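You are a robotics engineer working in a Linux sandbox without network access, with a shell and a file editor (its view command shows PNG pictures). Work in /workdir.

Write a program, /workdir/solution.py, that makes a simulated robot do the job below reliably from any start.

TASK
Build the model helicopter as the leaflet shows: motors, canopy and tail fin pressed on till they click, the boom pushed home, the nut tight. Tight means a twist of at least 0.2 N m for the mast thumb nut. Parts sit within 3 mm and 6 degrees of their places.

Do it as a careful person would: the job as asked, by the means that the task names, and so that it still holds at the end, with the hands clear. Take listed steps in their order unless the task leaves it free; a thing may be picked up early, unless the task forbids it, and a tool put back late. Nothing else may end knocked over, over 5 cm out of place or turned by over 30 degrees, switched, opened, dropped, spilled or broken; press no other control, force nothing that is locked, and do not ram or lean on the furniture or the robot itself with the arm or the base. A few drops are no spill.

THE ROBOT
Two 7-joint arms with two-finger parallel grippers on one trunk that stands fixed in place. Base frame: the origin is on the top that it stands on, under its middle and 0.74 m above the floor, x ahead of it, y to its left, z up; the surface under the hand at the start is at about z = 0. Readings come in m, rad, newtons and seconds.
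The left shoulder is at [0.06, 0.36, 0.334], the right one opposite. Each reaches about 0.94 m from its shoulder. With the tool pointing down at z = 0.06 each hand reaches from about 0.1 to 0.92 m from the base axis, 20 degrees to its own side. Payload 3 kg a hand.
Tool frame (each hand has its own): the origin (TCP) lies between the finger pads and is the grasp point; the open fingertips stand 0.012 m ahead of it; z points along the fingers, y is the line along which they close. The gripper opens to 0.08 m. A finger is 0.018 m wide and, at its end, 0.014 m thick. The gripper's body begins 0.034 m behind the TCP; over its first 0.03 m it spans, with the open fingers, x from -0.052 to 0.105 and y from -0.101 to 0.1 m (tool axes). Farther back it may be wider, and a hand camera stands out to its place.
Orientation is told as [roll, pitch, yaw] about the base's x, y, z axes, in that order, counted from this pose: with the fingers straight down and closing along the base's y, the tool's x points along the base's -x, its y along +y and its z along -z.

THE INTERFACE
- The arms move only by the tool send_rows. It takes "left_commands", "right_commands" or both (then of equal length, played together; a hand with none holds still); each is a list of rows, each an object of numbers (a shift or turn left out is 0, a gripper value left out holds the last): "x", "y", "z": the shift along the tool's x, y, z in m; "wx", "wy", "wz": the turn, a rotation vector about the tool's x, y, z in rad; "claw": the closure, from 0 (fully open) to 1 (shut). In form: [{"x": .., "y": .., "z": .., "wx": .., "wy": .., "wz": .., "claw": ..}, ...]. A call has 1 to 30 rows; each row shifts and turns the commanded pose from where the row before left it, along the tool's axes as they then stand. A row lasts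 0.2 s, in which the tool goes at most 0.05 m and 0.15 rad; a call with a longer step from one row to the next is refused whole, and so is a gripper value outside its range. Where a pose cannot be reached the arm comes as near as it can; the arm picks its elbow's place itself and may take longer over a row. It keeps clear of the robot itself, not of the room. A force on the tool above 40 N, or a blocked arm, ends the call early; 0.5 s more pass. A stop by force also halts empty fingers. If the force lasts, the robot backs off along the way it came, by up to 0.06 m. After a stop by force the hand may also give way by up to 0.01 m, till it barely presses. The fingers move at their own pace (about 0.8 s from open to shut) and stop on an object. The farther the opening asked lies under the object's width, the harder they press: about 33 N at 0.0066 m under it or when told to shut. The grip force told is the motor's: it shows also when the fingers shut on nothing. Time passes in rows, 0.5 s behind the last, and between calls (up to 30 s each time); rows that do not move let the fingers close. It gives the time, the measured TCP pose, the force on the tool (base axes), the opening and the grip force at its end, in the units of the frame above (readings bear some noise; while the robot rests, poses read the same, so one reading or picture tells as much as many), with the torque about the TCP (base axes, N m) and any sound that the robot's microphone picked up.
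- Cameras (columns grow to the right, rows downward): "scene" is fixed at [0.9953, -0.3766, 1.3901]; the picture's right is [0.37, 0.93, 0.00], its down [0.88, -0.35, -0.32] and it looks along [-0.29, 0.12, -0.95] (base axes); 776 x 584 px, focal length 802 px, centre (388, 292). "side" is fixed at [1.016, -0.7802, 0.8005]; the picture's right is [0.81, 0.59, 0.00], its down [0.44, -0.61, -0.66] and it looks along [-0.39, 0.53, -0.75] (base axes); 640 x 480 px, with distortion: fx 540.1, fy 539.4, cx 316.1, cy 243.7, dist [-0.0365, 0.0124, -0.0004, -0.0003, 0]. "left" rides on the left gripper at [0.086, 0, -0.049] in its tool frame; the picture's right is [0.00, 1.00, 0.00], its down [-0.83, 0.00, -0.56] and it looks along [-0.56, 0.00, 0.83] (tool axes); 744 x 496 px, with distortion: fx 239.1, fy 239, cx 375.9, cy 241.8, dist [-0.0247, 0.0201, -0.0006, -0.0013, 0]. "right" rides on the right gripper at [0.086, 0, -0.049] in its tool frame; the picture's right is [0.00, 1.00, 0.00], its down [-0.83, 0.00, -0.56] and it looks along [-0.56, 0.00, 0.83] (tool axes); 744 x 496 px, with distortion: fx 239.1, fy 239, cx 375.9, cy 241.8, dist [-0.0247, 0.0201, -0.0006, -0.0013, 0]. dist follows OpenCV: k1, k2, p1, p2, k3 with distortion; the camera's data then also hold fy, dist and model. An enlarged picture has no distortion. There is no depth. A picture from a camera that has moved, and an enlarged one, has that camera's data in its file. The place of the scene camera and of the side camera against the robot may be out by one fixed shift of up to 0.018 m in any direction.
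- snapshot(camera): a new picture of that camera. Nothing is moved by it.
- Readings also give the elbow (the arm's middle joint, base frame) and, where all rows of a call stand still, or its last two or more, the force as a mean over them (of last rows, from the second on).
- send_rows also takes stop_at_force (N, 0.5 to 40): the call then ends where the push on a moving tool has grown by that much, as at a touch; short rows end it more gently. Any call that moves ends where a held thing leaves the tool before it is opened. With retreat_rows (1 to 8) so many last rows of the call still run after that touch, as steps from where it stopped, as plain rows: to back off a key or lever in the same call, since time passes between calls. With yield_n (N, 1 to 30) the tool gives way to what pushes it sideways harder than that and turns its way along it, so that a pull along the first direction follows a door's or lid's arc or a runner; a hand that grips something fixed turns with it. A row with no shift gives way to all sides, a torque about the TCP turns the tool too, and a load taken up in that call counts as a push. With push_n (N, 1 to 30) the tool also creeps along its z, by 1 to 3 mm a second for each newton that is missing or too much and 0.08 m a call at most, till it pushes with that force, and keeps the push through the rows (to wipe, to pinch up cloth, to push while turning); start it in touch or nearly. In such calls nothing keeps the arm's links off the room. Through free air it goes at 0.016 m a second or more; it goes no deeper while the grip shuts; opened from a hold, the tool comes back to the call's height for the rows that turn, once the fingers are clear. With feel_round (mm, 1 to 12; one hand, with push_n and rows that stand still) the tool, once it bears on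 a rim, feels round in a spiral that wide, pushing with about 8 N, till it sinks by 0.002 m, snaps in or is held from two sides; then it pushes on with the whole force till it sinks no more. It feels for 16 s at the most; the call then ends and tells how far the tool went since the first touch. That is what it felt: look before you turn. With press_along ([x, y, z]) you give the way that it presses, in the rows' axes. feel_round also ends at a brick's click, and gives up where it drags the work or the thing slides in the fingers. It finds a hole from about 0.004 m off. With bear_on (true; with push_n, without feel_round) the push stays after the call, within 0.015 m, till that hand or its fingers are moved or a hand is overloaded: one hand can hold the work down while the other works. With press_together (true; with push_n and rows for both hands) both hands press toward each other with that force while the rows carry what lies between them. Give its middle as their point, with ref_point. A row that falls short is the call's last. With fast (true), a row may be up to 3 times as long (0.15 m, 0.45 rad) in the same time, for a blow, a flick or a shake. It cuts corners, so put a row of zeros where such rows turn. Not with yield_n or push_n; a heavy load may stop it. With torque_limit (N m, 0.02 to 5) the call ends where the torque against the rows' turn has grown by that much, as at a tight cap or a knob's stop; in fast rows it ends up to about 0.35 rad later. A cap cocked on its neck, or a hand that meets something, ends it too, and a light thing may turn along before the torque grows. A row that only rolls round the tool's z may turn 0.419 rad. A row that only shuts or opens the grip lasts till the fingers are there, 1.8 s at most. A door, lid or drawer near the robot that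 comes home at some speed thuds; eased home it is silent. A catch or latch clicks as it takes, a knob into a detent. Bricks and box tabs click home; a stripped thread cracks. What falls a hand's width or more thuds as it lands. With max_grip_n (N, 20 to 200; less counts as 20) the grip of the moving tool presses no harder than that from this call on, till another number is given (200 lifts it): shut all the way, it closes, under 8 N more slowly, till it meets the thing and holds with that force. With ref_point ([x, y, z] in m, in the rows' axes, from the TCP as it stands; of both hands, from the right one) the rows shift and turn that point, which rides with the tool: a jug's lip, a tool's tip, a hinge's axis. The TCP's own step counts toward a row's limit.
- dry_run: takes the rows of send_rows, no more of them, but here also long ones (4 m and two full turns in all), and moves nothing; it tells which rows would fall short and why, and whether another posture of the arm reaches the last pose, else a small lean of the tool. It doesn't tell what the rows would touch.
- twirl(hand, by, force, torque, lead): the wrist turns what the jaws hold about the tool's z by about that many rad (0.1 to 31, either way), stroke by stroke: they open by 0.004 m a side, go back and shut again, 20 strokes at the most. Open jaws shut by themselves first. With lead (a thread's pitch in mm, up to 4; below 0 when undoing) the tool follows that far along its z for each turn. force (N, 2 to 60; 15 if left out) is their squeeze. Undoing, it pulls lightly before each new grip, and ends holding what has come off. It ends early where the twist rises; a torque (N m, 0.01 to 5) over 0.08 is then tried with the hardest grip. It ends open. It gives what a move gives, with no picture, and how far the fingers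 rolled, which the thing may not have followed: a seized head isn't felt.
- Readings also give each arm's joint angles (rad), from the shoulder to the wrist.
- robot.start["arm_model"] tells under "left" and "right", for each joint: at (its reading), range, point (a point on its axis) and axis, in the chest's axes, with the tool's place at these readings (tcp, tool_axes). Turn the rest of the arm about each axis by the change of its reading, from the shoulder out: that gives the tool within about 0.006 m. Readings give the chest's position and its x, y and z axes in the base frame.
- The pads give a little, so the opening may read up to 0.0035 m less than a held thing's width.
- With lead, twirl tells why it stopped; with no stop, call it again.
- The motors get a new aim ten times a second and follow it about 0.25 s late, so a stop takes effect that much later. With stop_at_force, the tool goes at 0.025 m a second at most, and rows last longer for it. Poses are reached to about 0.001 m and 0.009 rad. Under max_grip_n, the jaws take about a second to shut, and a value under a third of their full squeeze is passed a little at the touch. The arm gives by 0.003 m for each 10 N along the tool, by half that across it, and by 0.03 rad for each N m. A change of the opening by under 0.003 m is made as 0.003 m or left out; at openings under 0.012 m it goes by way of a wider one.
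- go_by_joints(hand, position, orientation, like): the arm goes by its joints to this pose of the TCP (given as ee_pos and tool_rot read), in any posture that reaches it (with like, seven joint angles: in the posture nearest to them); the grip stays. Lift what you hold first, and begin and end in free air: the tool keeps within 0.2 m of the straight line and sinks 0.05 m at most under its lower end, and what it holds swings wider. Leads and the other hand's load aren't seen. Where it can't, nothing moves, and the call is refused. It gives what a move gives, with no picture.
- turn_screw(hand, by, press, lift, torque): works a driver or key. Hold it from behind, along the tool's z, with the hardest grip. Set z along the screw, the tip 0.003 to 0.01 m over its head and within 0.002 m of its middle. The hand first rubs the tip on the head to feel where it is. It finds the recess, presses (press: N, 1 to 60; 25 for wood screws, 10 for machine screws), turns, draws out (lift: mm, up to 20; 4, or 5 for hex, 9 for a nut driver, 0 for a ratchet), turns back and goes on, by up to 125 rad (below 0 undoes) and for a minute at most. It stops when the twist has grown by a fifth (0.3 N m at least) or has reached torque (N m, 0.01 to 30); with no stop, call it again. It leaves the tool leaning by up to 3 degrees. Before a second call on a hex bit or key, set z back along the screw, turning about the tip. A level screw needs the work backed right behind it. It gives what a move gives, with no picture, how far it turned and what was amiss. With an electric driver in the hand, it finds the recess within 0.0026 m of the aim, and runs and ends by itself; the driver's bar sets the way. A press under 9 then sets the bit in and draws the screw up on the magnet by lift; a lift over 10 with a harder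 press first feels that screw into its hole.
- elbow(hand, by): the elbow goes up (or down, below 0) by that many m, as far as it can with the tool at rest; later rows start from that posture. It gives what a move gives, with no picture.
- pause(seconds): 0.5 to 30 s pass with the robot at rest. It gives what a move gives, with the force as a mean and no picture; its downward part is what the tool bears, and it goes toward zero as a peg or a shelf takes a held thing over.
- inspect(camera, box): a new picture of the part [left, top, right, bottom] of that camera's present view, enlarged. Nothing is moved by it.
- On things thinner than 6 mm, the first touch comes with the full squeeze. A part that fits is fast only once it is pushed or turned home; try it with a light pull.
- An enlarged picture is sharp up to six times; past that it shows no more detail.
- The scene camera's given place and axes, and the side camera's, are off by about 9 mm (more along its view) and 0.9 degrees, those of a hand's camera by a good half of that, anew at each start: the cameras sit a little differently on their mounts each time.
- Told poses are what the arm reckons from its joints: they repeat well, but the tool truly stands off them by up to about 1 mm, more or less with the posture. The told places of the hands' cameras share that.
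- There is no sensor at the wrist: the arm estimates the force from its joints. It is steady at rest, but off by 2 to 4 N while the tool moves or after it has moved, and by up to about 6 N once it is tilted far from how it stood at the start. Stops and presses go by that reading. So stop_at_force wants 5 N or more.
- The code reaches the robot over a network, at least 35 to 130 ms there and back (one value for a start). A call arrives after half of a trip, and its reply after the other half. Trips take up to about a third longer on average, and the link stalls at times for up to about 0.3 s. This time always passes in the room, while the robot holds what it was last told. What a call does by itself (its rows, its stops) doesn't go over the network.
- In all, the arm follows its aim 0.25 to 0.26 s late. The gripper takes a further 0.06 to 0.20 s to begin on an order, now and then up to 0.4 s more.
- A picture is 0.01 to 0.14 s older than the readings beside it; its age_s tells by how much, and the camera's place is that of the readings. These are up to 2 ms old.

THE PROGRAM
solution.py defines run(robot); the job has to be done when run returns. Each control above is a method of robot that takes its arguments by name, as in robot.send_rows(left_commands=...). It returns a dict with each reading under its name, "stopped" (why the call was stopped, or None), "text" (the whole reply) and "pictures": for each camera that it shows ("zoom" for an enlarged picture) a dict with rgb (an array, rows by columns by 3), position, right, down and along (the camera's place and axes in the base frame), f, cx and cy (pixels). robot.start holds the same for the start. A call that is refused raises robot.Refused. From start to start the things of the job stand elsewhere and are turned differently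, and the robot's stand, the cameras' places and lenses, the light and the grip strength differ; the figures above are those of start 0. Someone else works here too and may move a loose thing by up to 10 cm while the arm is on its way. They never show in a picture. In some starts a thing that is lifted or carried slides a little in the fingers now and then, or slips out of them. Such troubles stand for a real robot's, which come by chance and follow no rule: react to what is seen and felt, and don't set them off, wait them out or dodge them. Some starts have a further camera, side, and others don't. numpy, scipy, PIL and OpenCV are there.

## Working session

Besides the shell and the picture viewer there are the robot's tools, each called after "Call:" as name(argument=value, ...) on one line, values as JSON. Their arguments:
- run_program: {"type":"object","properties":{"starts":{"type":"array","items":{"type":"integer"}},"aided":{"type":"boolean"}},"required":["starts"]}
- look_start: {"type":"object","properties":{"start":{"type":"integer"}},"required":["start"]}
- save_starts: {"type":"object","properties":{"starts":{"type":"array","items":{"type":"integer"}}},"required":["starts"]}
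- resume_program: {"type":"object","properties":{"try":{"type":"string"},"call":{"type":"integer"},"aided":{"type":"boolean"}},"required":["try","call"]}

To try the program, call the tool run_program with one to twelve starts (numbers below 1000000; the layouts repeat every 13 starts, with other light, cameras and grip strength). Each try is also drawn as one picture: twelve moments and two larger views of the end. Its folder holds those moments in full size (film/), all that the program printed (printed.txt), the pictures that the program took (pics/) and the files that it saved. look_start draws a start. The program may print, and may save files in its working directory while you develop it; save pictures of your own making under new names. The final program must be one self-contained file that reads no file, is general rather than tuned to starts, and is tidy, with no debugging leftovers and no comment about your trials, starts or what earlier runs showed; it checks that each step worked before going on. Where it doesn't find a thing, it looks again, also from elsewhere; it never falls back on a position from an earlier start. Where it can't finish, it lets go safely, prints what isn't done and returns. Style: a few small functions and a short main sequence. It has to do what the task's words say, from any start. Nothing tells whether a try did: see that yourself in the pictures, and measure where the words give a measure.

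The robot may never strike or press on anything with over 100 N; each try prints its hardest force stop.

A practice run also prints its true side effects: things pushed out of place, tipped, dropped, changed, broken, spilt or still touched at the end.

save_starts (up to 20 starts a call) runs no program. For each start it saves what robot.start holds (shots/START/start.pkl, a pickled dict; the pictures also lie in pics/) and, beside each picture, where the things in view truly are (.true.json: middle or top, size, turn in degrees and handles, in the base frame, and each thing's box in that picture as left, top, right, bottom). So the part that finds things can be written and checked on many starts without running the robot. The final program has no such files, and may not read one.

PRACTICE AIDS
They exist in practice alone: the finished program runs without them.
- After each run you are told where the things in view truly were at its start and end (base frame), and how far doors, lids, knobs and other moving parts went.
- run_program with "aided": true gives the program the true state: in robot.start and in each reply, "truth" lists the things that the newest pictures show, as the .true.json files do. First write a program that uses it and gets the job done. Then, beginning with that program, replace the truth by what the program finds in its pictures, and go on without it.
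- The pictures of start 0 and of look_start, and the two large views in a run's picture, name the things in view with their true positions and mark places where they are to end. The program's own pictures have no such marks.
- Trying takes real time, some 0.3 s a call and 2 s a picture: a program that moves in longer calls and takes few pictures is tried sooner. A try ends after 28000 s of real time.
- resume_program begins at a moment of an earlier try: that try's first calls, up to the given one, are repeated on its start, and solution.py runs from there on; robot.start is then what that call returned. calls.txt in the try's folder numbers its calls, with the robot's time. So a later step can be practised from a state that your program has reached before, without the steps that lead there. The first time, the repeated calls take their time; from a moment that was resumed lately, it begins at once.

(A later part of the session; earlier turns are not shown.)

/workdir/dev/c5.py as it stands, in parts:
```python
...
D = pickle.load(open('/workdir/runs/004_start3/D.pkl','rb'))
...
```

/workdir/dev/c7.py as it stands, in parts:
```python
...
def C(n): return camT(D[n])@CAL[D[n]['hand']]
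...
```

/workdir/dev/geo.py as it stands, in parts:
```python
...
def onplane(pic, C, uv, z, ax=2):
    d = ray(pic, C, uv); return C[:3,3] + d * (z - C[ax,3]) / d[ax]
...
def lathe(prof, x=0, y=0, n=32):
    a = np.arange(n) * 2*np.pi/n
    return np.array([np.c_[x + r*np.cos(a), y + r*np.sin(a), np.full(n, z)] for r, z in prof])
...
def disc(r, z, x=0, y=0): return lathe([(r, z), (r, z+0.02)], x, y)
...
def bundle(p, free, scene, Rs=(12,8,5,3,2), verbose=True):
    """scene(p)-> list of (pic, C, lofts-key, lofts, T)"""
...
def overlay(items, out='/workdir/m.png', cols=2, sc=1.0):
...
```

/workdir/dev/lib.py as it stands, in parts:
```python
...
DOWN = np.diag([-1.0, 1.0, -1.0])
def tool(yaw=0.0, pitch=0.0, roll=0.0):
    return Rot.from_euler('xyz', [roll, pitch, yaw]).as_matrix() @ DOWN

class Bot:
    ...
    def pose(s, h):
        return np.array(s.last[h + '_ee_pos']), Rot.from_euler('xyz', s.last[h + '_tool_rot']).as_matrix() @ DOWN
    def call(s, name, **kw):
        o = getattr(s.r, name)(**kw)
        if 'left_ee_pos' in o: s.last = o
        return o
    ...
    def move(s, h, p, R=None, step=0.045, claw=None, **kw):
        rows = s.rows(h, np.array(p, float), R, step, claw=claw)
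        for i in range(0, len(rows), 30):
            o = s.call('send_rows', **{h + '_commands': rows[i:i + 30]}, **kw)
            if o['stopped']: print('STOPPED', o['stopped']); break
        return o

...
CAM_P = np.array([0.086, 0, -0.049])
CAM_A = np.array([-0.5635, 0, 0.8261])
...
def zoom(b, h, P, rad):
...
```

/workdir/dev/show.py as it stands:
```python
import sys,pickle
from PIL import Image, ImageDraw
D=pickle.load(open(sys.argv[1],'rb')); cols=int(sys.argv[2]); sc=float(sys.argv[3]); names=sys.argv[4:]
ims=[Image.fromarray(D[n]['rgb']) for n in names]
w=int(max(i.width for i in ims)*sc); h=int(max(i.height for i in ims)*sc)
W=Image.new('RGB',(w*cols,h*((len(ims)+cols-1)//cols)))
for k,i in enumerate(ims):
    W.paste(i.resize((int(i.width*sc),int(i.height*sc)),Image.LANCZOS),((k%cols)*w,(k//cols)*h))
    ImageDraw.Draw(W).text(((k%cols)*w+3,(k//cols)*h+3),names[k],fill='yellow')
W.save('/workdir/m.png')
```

View /workdir/m.png

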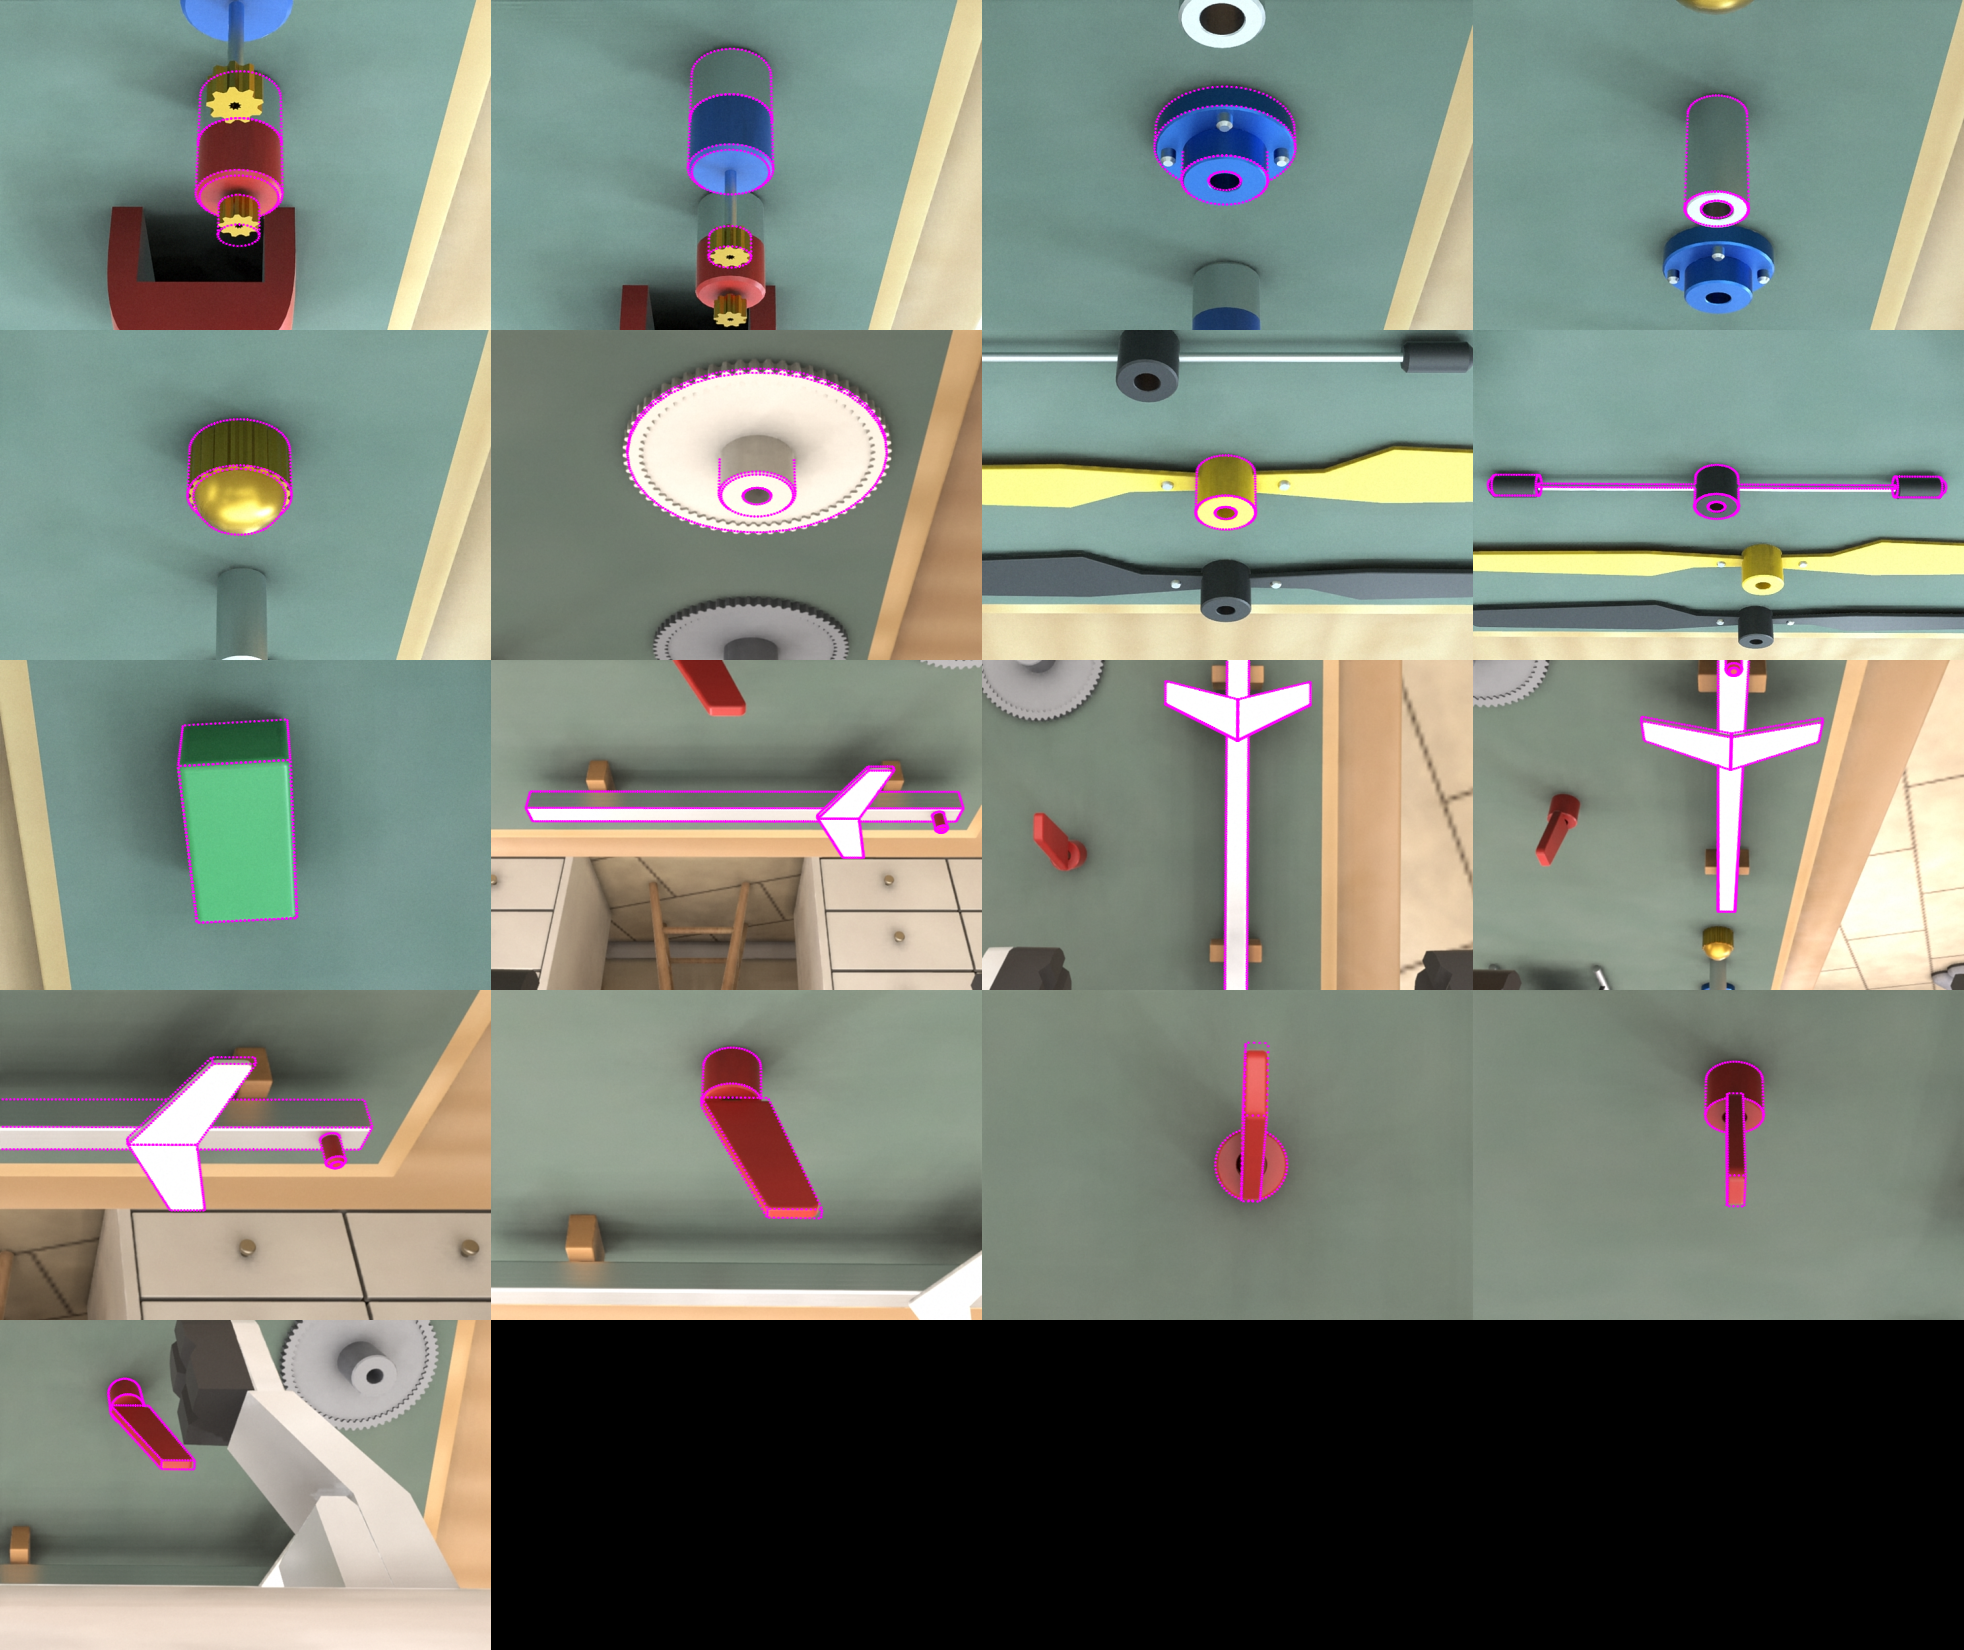

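```bash
cd /workdir/dev; cat > c8.py <<'EOF'
from c7 import *
# rotor outlines by contour
for n,sel,z in (('yellow_b',lambda im:(im[...,0]>im[...,2]*1.35)&(im[...,1]>im[...,0]*0.85),0.012),('black_b',lambda im:(im[...,2]>im[...,1]*1.0)&(im[...,1]<125),0.012)):
    im=cv2.GaussianBlur(D[n]['rgb'].astype(np.float32),(0,0),1); m=sel(im).astype(np.uint8)
    cs=cv2.findContours(m,cv2.RETR_EXTERNAL,cv2.CHAIN_APPROX_NONE)[0]
    c0=px(D[n],C(n),np.array([.59,-.498 if n[0]=='y' else -.558,.012]))
    c=[c for c in cs if cv2.pointPolygonTest(c,tuple(c0+[60,0]),False)>0][0]
    P=np.array([onplane(D[n],C(n),u+.5,z)[:2] for u in cv2.approxPolyDP(c,1.2,True)[:,0]])*1000-[589.5,-498 if n[0]=='y' else -558]
    print(n,P.round(1).tolist())
US=[0,12,24,38,52,64,74,81,84]
def canopy(p):
    a=np.radians(np.linspace(-20,200,23)); e=p['e']; out=[]
    for u,w,h in zip(US,p['w'],p['h']):
        zc=p['zc']*h
        z=zc+(h-zc)*np.sign(np.sin(a))*np.abs(np.sin(a))**(2/e); z[0]=z[-1]=0
        out.append(np.c_[np.full(len(a),-u), w*np.sign(np.cos(a))*np.abs(np.cos(a))**(2/e), z.clip(0)])
    return [np.array(out), box(0,.02,-p['cw'],p['cw'],0,p['ch'])]
D0=pickle.load(open('/workdir/runs/003_start3/D.pkl','rb')); D['c2']=D0['c2']; D['c0']=D0['c0']
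p=dict(w=np.array([23.5,24,24,23,21,18,13,7,2.5]),h=np.array([42,43,43,40,35,29,22,15,10.]),e=3.,zc=.3,cw=16.,ch=25.,pose=np.array([689.5,-326,9,90.]))
views=['canopy_a','canopy_b','canopy_c','red_a','f_right_10_0','c2','c0']
for v in views: p[v]=np.zeros(3)
def scene(p):
    L=canopy(p); return [(D[v],C(v),'k',L,mm([*(p['pose'][:2]+p[v][:2]),9.3,0,0,p['pose'][3]])) for v in views]
dims=['w','h','e','zc','cw','ch']
bundle(p,['pose']+dims,scene,(16,12,10,8,6),False); bundle(p,views+dims,scene,(6,4,3,3)); print(p['pose'])
overlay(scene(p)[:6],cols=3,sc=.85)
EOF
python3 c8.py
```

```text
yellow_b [[147.3, -3.4], [145.5, 6.6], [142.8, 8.9], [51.5, 14.9], [48.3, 14.4], [29.9, 5.4], [21.2, 4.5], [8.9, 4.6], [2.9, 9.2], [-1.7, 9.7], [-4.9, 8.8], [-9.5, 4.7], [-15.0, 4.7], [-48.5, 9.0], [-141.8, 7.2], [-146.0, 6.7], [-148.7, 4.0], [-147.4, -6.1], [-146.0, -8.4], [-143.3, -9.8], [-55.0, -15.3], [-48.6, -14.9], [-29.7, -5.3], [-10.0, -4.5], [-7.2, -7.3], [-2.7, -9.6], [3.3, -9.1], [9.3, -4.6], [52.7, -9.4], [94.8, -7.8], [116.7, -7.9], [124.9, -7.0], [133.1, -7.5], [138.6, -6.6], [142.2, -7.1], [145.9, -5.7]]
black_b [[-148.0, -3.6], [-145.7, -6.8], [-142.9, -7.2], [-131.9, -6.8], [-128.3, -7.7], [-115.9, -7.2], [-108.6, -8.2], [-93.5, -7.7], [-87.1, -8.6], [-67.5, -8.2], [-52.4, -9.1], [-27.8, -5.9], [-25.9, -6.3], [-13.6, -4.1], [-8.6, -4.1], [-4.1, -8.2], [1.9, -9.1], [4.6, -7.3], [6.0, -7.3], [9.2, -4.1], [30.1, -4.5], [34.7, -7.7], [38.3, -8.6], [44.2, -12.3], [50.1, -14.6], [137.8, -9.1], [113.7, -10.0], [111.9, -5.0], [109.6, -4.1], [110.5, -0.9], [111.9, -1.8], [112.8, -1.4], [109.6, 2.7], [113.3, 3.2], [114.6, 0.4], [115.1, 2.7], [112.8, 3.6], [111.9, 5.4], [110.1, 5.4], [109.2, 6.8], [112.8, 7.3], [113.3, 5.4], [114.6, 5.4], [115.1, 7.3], [142.7, 7.2], [49.7, 9.1], [41.5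, 8.2], [39.7, 7.3], [26.9, 6.4], [21.9, 5.0], [13.3, 5.0], [9.2, 3.7], [4.2, 8.2], [1.9, 9.1], [-1.8, 9.1], [-5.4, 7.8], [-9.5, 2.8], [-10.9, 4.1], [-13.2, 3.7], [-16.4, 4.6], [-28.2, 4.1], [-43.7, 11.0], [-49.6, 14.6], [-76.1, 12.4], [-79.3, 12.8], [-94.4, 11.5], [-99.4, 11.9], [-114.5, 10.1], [-143.4, 8.8], [-146.1, 6.5]]
n 2505 median 0.197 {'canopy_a': [-0.05, -0.1, 0.0], 'canopy_b': [-0.03, 0.13, 0.0], 'canopy_c': [0.27, -0.76, 0.0], 'red_a': [0.21, 0.63, 0.0], 'f_right_10_0': [-0.8, 0.59, 0.0], 'c2': [0.32, 0.01, 0.0], 'c0': [-0.17, 0.18, 0.0], 'w': [23.92, 24.48, 24.51, 24.16, 23.06, 20.6, 15.72, 5.53, 2.57], 'h': [41.55, 42.62, 41.87, 38.78, 33.34, 27.92, 20.16, 19.09, 4.4], 'e': 3.57, 'zc': 0.0, 'cw': 15.93, 'ch': 22.01}
[ 689.48 -325.8     9.     89.91]
```

View /workdir/m.png

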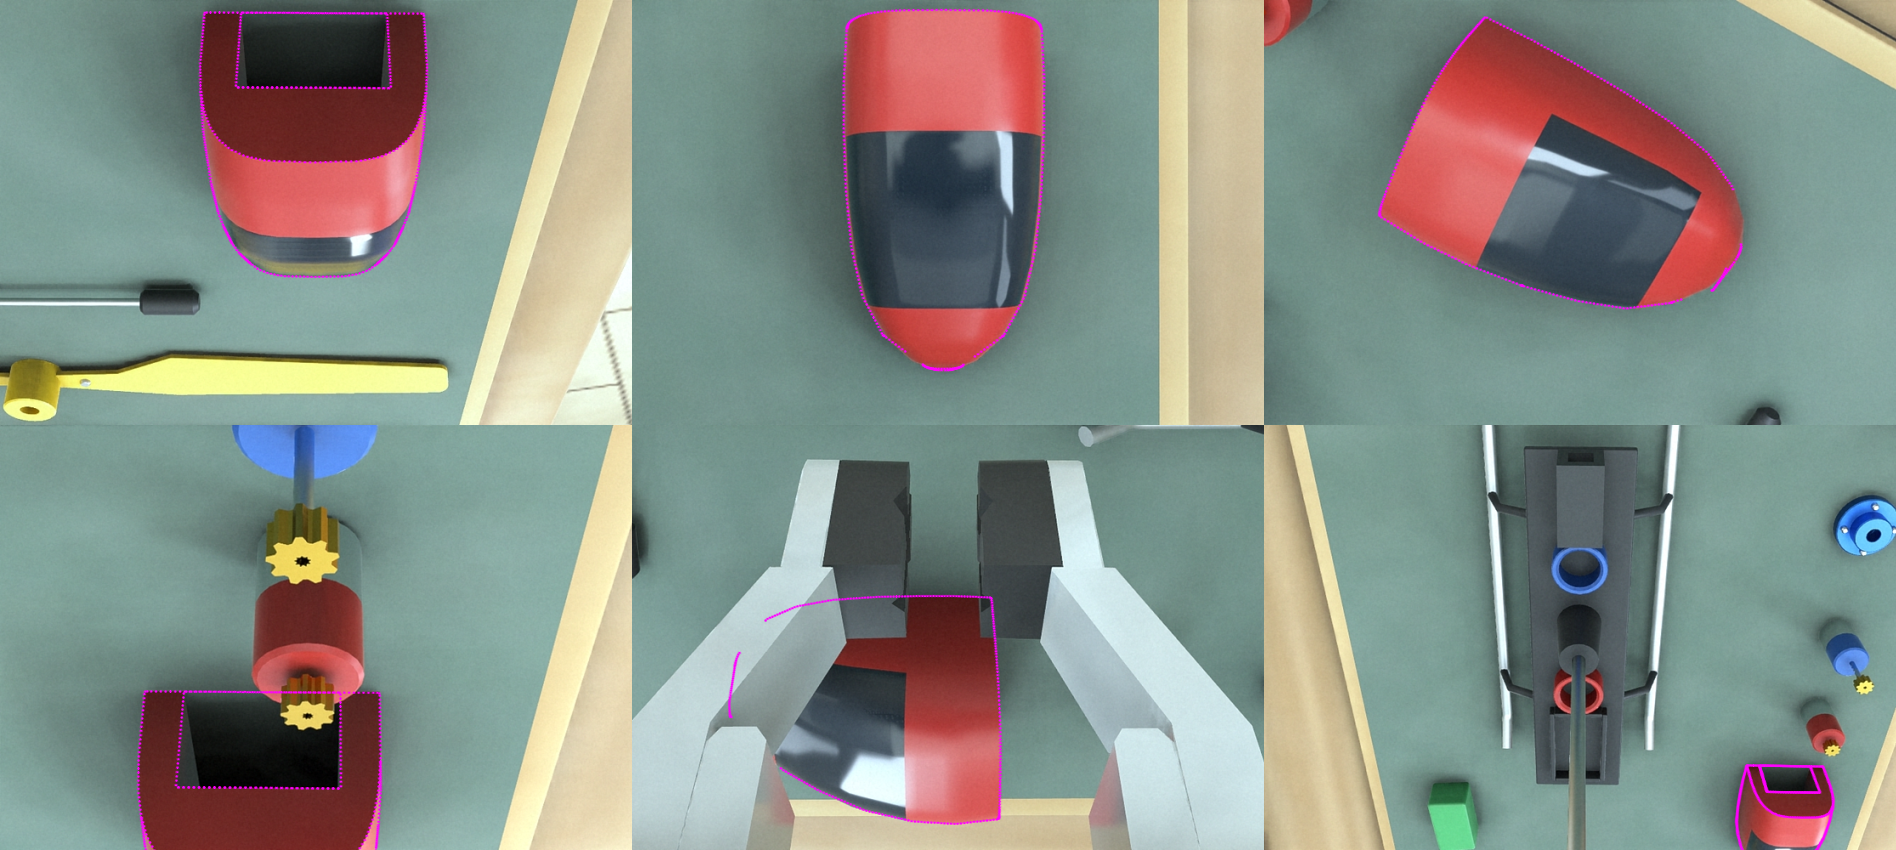

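```bash
cd /workdir
cat > dev/e4.py <<'EOF'
def lean(az, th):
    return tool(math.radians(az) - np.pi) @ Rot.from_rotvec([0, math.radians(th), 0]).as_matrix()
def run(robot):
    b = Bot(robot)
    D = {}
    def view(name, h, P, az, th, dist, rad, more=(), safe=0.27):
        R = lean(az, th)
        p = np.array(P) - R @ CAM_A * dist - R @ CAM_P
        q = b.pose(h)[0]
        if q[2] < safe: b.move(h, [q[0], q[1], safe])
        b.move(h, [p[0], p[1], max(p[2], safe)], R)
        o = b.move(h, p, R)
        e = np.linalg.norm(p - b.pose(h)[0])
        if e > 0.003: print(name, 'short', e)
        D[name] = zoom(b, h, P, rad)
        for i, (Q, r) in enumerate(more): D[name + '_%d' % i] = zoom(b, h, Q, r)
    M = np.array([0.56, -0.2, 0.009])
    b.move('left', [0.5, 0.35, 0.30], tool(0.0))
    view('tray', 'right', M + [0, -0.076, 0.035], 180, 30, 0.17, 0.03, more=[(M + [0, -0.036, 0.04], 0.02)])
    view('tray2', 'right', M + [0, -0.076, 0.035], 270, -10, 0.2, 0.03, more=[(M + [0, 0, 0.18], 0.02)])
    # small steps
    p0 = b.pose('right')[0]
    for i, d in enumerate([0, 0, 0, 0.0003, 0.0003, 0.0003, -0.0003, -0.0003, -0.0003, 0.001, -0.001, 0.02, -0.02, 0]):
        o = b.call('send_rows', right_commands=[{'x': d}])
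        c = robot.inspect(camera='right', box=[300, 200, 424, 283])['pictures']['zoom'] if i in (0, 2, 3, 4, 5, 6, 7, 8, 10, 12, 13) else None
        print(d, ((b.pose('right')[0] - p0) * 1000).round(1), o['right_tool_rot'], c and c['position'], o['right_ft_force'], o['clock'])
    b.move('right', [0.6, -0.35, 0.3], tool(0))
    view('leaf', 'right', [0.335, -0.16, 0.04], 180, 60, 0.3, 0.05, more=[([0.325, -0.30, 0.04], 0.05)])
    b.move('right', [0.55, -0.5, 0.3], tool(0))
    view('sock', 'left', M + [0, 0.087, 0.042], 90, -25, 0.2, 0.02, more=[(M + [0, 0, 0.18], 0.02)])
    view('sock2', 'left', M + [0, 0.087, 0.042], 90, 0, 0.17, 0.02)
    b.move('left', [0.6, 0.15, 0.33], lean(90, -35))
    b.move('right', [0.6, -0.15, 0.25], lean(180, 0))
    for n, R in (('h0', lean(180, 0)), ('h1', lean(135, 0)), ('h2', lean(225, 0)), ('h3', lean(270, 0)), ('h4', lean(180, 40))):
        b.move('right', [0.6, -0.15, 0.25], R)
        D[n] = zoom(b, 'left', [0.58, -0.15, 0.32], 0.11); D[n]['other'] = b.pose('right'); D[n]['q'] = b.last['right_joint angles']
    pickle.dump(D, open('D.pkl', 'wb'))
EOF
cat dev/lib.py dev/e4.py > solution.py
```

```text
(no output)
```

Call:
run_program(starts=[3])

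```text
start 3: the program ran to its end; ended at 61 s after 61 calls; force stops 0; side effects: none; picture: runs/005_start3/film.png
truly, at the start (base frame, m): helicopter chassis middle [0.56, -0.211, 0.104], turned 90.0 degrees; flight battery middle [0.48, -0.365, 0.019], turned 94.0 degrees; white main gear middle [0.505, 0.202, 0.016], turned 90.0 degrees; grey main gear middle [0.608, 0.202, 0.016], turned 90.0 degrees; swash plate middle [0.7, -0.16, 0.016], turned 90.0 degrees; mast sleeve middle [0.7, -0.1, 0.022], turned 90.0 degrees; black rotor middle [0.59, -0.558, 0.017], turned -180.0 degrees; yellow rotor middle [0.59, -0.498, 0.017], turned -180.0 degrees; balance bar middle [0.57, -0.442, 0.016], turned 90.0 degrees; tail boom middle [0.705, 0.125, 0.03], turned 90.0 degrees; red motor middle [0.7, -0.28, 0.026], turned 90.0 degrees; blue motor middle [0.7, -0.225, 0.033], turned 90.0 degrees; helicopter canopy middle [0.69, -0.368, 0.031], turned 90.0 degrees; mast thumb nut middle [0.7, -0.045, 0.019], turned 90.0 degrees; tail fin middle [0.625, 0.111, 0.03], turned 90.0 degrees; helicopter project board middle [0.59, -0.17, 0.011], turned 90.0 degrees
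truly, at the end (base frame, m): helicopter chassis middle [0.56, -0.211, 0.104], turned 90.0 degrees; flight battery middle [0.48, -0.365, 0.019], turned 94.0 degrees; white main gear middle [0.505, 0.202, 0.016], turned 90.0 degrees; grey main gear middle [0.608, 0.202, 0.016], turned 90.0 degrees; swash plate middle [0.7, -0.16, 0.016], turned 90.0 degrees; mast sleeve middle [0.7, -0.1, 0.022], turned 90.0 degrees; black rotor middle [0.59, -0.558, 0.017], turned -180.0 degrees; yellow rotor middle [0.59, -0.498, 0.017], turned -180.0 degrees; balance bar middle [0.57, -0.442, 0.016], turned 90.0 degrees; tail boom middle [0.705, 0.125, 0.03], turned 90.0 degrees; red motor middle [0.7, -0.28, 0.026], turned 90.0 degrees; blue motor middle [0.7, -0.225, 0.033], turned 90.0 degrees; helicopter canopy middle [0.69, -0.368, 0.031], turned 90.0 degrees; mast thumb nut middle [0.7, -0.045, 0.019], turned 90.0 degrees; tail fin middle [0.625, 0.111, 0.03], turned 90.0 degrees; helicopter project board middle [0.59, -0.17, 0.011], turned 90.0 degrees
0 [-0.3 -0.2 -0.1] [0.002, -0.174, 1.571] [ 0.56   -0.4152  0.1872] [0.0, 1.0, 0.1] 14.6
0 [-0.3 -0.2 -0.1] [0.002, -0.174, 1.571] None [0.0, 0.8, 0.2] 15.5
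0 [-0.3 -0.2 -0.1] [0.002, -0.174, 1.571] [ 0.56   -0.4152  0.1873] [-0.2, 1.0, 0.2] 16.3
0.0003 [-0.3 -0.2 -0.1] [0.002, -0.174, 1.571] [ 0.56   -0.4152  0.1873] [-0.3, 1.1, 0.0] 17.3
0.0003 [-0.3 -0.2 -0.1] [0.002, -0.174, 1.571] [ 0.56   -0.4152  0.1873] [-0.2, 1.0, -0.1] 18.2
0.0003 [-0.5 -1.5 -0.2] [0.002, -0.174, 1.571] [ 0.56   -0.4163  0.1871] [-0.3, 1.6, -0.2] 19.1
-0.0003 [-0.2 -0.1  0. ] [0.002, -0.174, 1.571] [ 0.5601 -0.4149  0.187 ] [-0.1, 0.9, -0.3] 20.0
-0.0003 [-0.2 -0.3 -0.1] [0.002, -0.174, 1.571] [ 0.5601 -0.415   0.1869] [-0.1, 0.8, -0.2] 21.0
-0.0003 [-0.2 -0.3  0. ] [0.002, -0.174, 1.571] [ 0.5601 -0.415   0.1869] [-0.1, 0.9, 0.2] 21.9
0.001 [-0.4 -1.1 -0.1] [0.002, -0.174, 1.571] None [0.2, 1.2, -0.7] 22.8
-0.001 [-0.2 -0.5 -0.3] [0.002, -0.174, 1.571] [ 0.5601 -0.415   0.1869] [-0.1, 0.7, -1.0] 23.6
0.02 [ -0.2 -19.5  -3.7] [0.002, -0.174, 1.571] None [1.1, 0.7, -0.1] 24.6
-0.02 [-0.3 -0.5 -0.2] [0.002, -0.173, 1.571] [ 0.5602 -0.4152  0.1869] [-0.9, -1.8, -0.7] 25.4
0 [-0.2 -0.5 -0.2] [0.002, -0.174, 1.571] [ 0.5603 -0.4151  0.1867] [-0.8, -1.9, -0.5] 26.3
```

```bash
cd /workdir; python3 dev/show.py runs/005_start3/D.pkl 3 0.88 tray tray2 tray2_0 sock sock2 sock_0 leaf leaf_0 h0
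```

```text
(no output)
```

View /workdir/m.png

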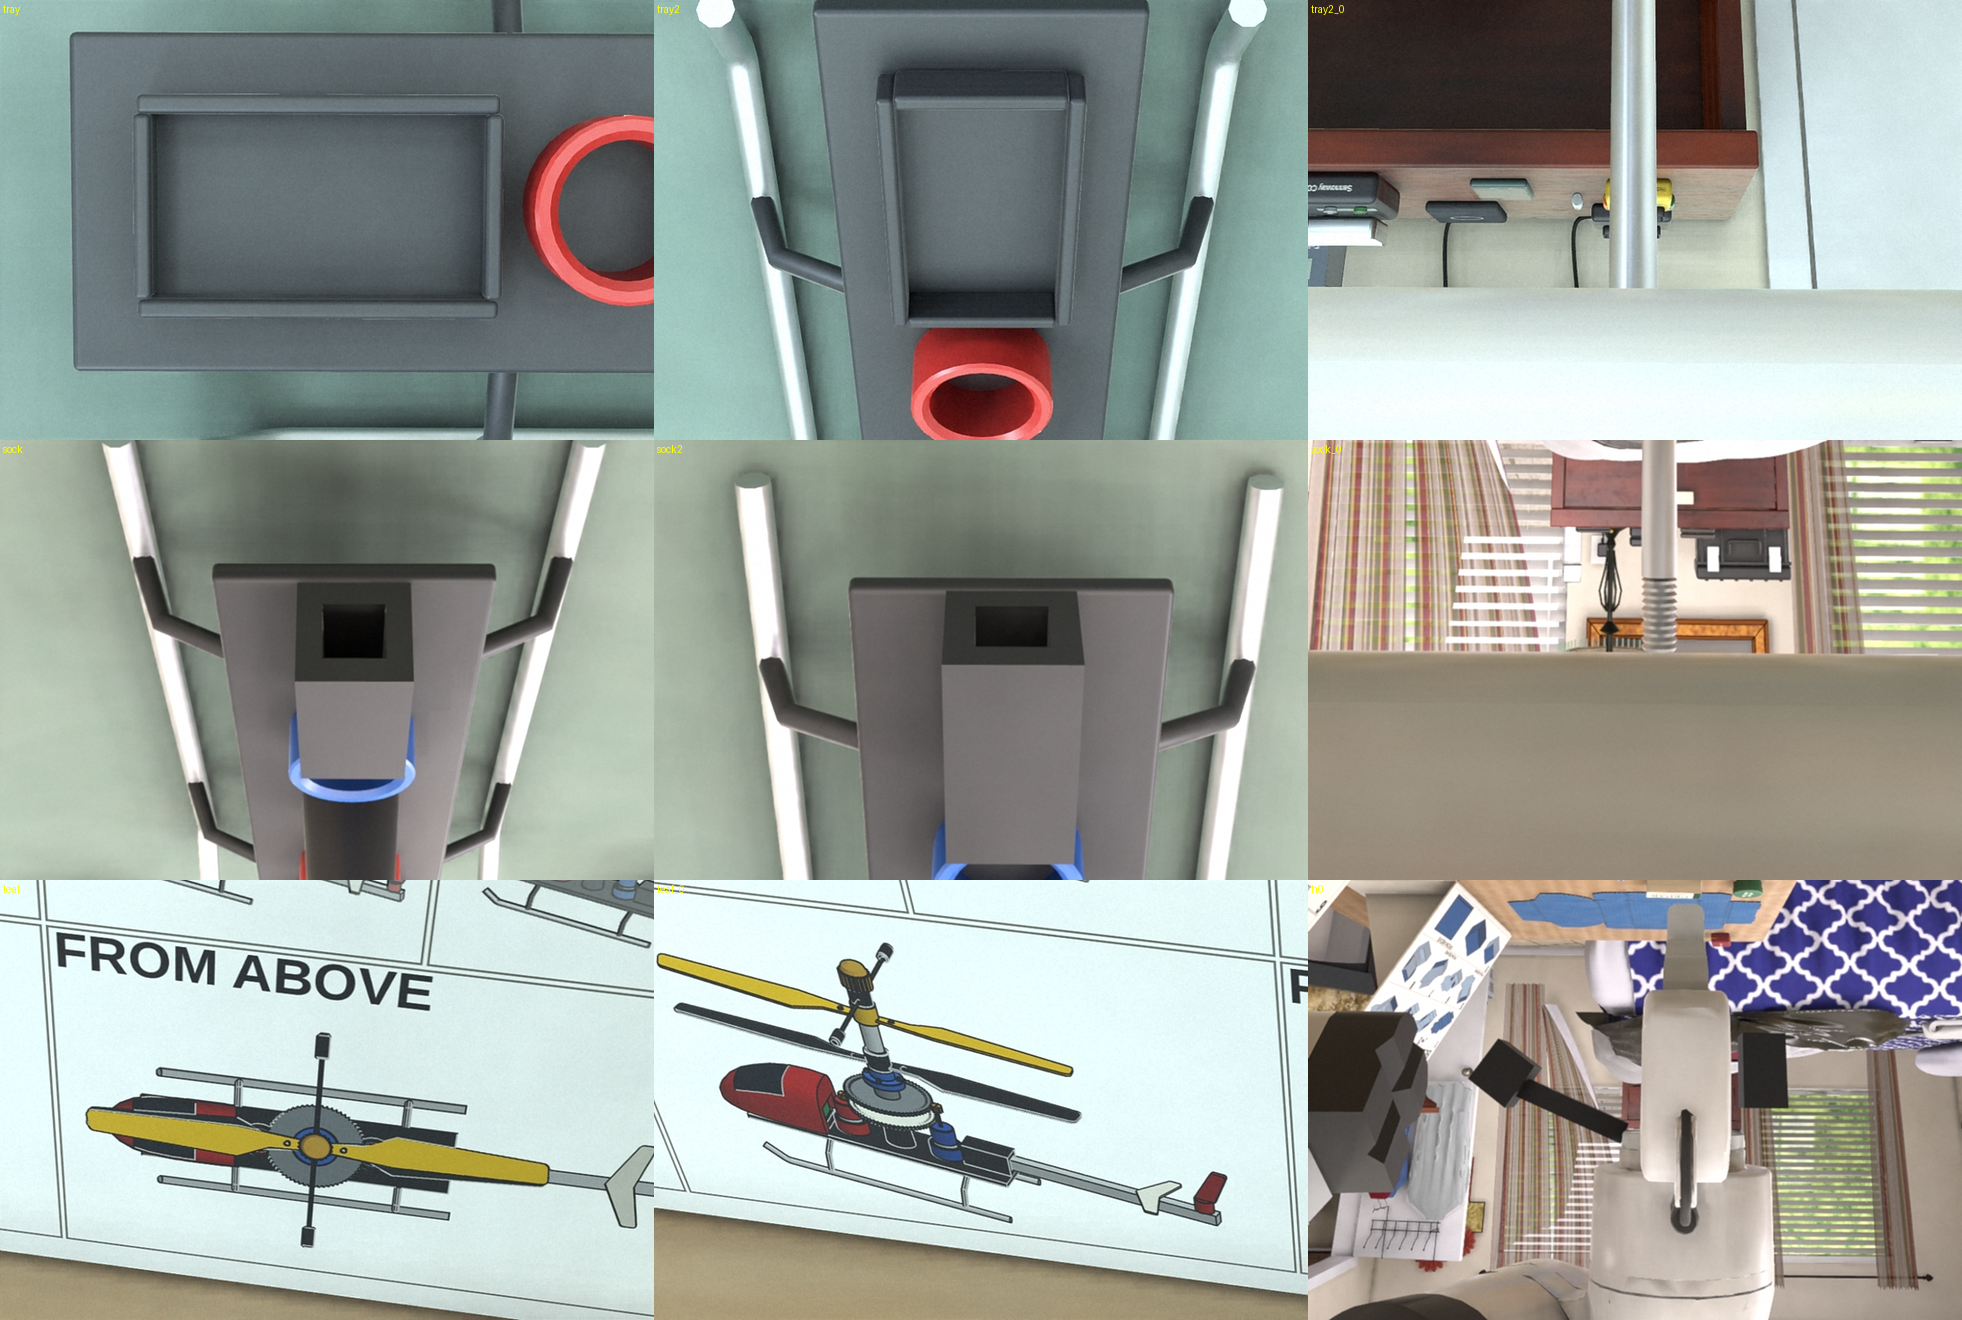

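```bash
cd /workdir/dev; cat > c9.py <<'EOF'
from c7 import *
E=pickle.load(open('/workdir/runs/005_start3/D.pkl','rb')); D.update(E)
p=dict(pose=np.array([559.2,-200,9,0,0,90.]),d0=-112.,d1=87.,dw=24.,dz=32.,dt=4.,t0=-101.3,t1=-50.7,tw=15.2,tz=38.,wall=2.5,ro=12.4,rz=44.,rc=10.5,ri=9.3,rd=42.8,b0=51.,bw=9.5,bz=51.,sw=5.3,s0=36.2,s1=46.8)
views=['tray','tray_0','tray2','sock','sock2']
def ch(p):
    g=type('o',(),p)
    L=[box(-112,87,-24,24,g.dz-g.dt,32), box(g.b0,87,-g.bw,g.bw,32,g.bz), box(87,87.02,-g.sw,g.sw,g.s0,g.s1), box(g.t0,g.t1,-g.tw,g.tw,32,g.tz), box(g.t0+g.wall,g.t1-g.wall,-g.tw+g.wall,g.tw-g.wall,g.tz,g.tz+.02)]
    for s in (-1,1): L+=[lathe([(g.ro,32),(g.ro,g.rz)],s*36), disc(g.rc,g.rz,s*36), rod([(2.55,-80),(2.55,90)],s*42,2.55)]
    return L
for v in views: p[v]=np.zeros(6)
def scene(p):
    L=ch(p); return [(D[v],C(v),'k',L,mm(p['pose'])@mm(p[v])) for v in views]
bundle(p,views,scene,(16,12,8,6),False)
bundle(p,views+['dt','t0','t1','tw','tz','wall','ro','rz','rc','b0','bw','bz','sw','s0','s1'],scene,(6,4,3,3,2))
# hand silhouette
k=D['h0']; T=np.eye(4); T[:3,3],T[:3,:3]=k['other']; Ch=inv(T)@C('h0'); print('eye',Ch[:3,3])
def hp(n,u,v,y): print(n,onplane(k,Ch,((u-1308)/.88,(v-880)/.88),y/1000,1)*1000)
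for n,u,v,y in [('cam a',1502,1040,12),('cam b',1468,1082,12),('cam c',1503,1108,12),('cam d',1536,1068,12),('br a',1530,1080,6),('br b',1520,1098,6),('br c',1628,1124,6),('br d',1620,1142,6),('box',1745,1034,14),('box',1787,1034,14),('box',1788,1107,14),('palm',1646,995,95),('palm',1728,995,95),('hand',1641,1170,90),('hand',1728,1170,90),('l7',1598,1168,0),('l7',1770,1172,0),('l7',1590,1290,0),('fl',1622,1135,0),('fl',1745,1140,0),('tip',1686,904,50)]: hp(n,u,v,y)
overlay(scene(p),cols=3,sc=.8)
ims=[D[n]['rgb'] for n in ('h1','h2','h3')]; m=cv2.imread('/workdir/m.png'); w=m.shape[1]//3
row=np.hstack([cv2.resize(i,(w,int(w*i.shape[0]/i.shape[1])))[...,::-1] for i in ims]); cv2.imwrite('/workdir/m.png',np.vstack([m,row]))
EOF
python3 c9.py
```

```text
n 4720 median 0.294 {'tray': [-0.08, -0.18, -2.16, 0.1, 0.53, 0.06], 'tray_0': [0.36, -0.11, -1.87, 0.12, 0.05, 0.11], 'tray2': [2.4, 0.58, -0.49, 0.34, -1.23, 0.33], 'sock': [0.19, -1.23, 0.13, 0.38, 0.06, 0.08], 'sock2': [-0.08, -1.12, 0.39, 0.39, 0.27, 0.04], 'dt': 3.83, 't0': -101.26, 't1': -51.7, 'tw': 15.1, 'tz': 38.1, 'wall': 2.19, 'ro': 12.58, 'rz': 44.28, 'rc': 10.61, 'b0': 50.93, 'bw': 9.55, 'bz': 51.05, 'sw': 5.01, 's0': 36.29, 's1': 46.65}
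eye [ 0.    0.4  -0.08]
cam a [ 92.7   12.   -50.49]
cam b [107.89  12.   -70.95]
cam c [ 89.13  12.   -82.94]
cam d [ 74.18  12.   -63.92]
br a [ 77.87   6.   -69.58]
br b [ 82.25   6.   -78.23]
br c [ 27.01   6.   -89.86]
br d [ 30.71   6.   -98.17]
box [-32.02  14.   -46.37]
box [-53.57  14.   -46.14]
box [-52.54  14.   -80.99]
palm [ 16.14  95.   -37.56]
palm [-17.76  95.   -37.2 ]
hand [  16.63   90.   -103.43]
hand [ -17.11   90.   -103.09]
l7 [  41.66    0.   -110.51]
l7 [ -44.26    0.   -111.45]
l7 [  42.94    0.   -162.9 ]
fl [ 30.22   0.   -95.24]
fl [-32.12   0.   -96.93]
tip [-0.87 50.   12.52]
```

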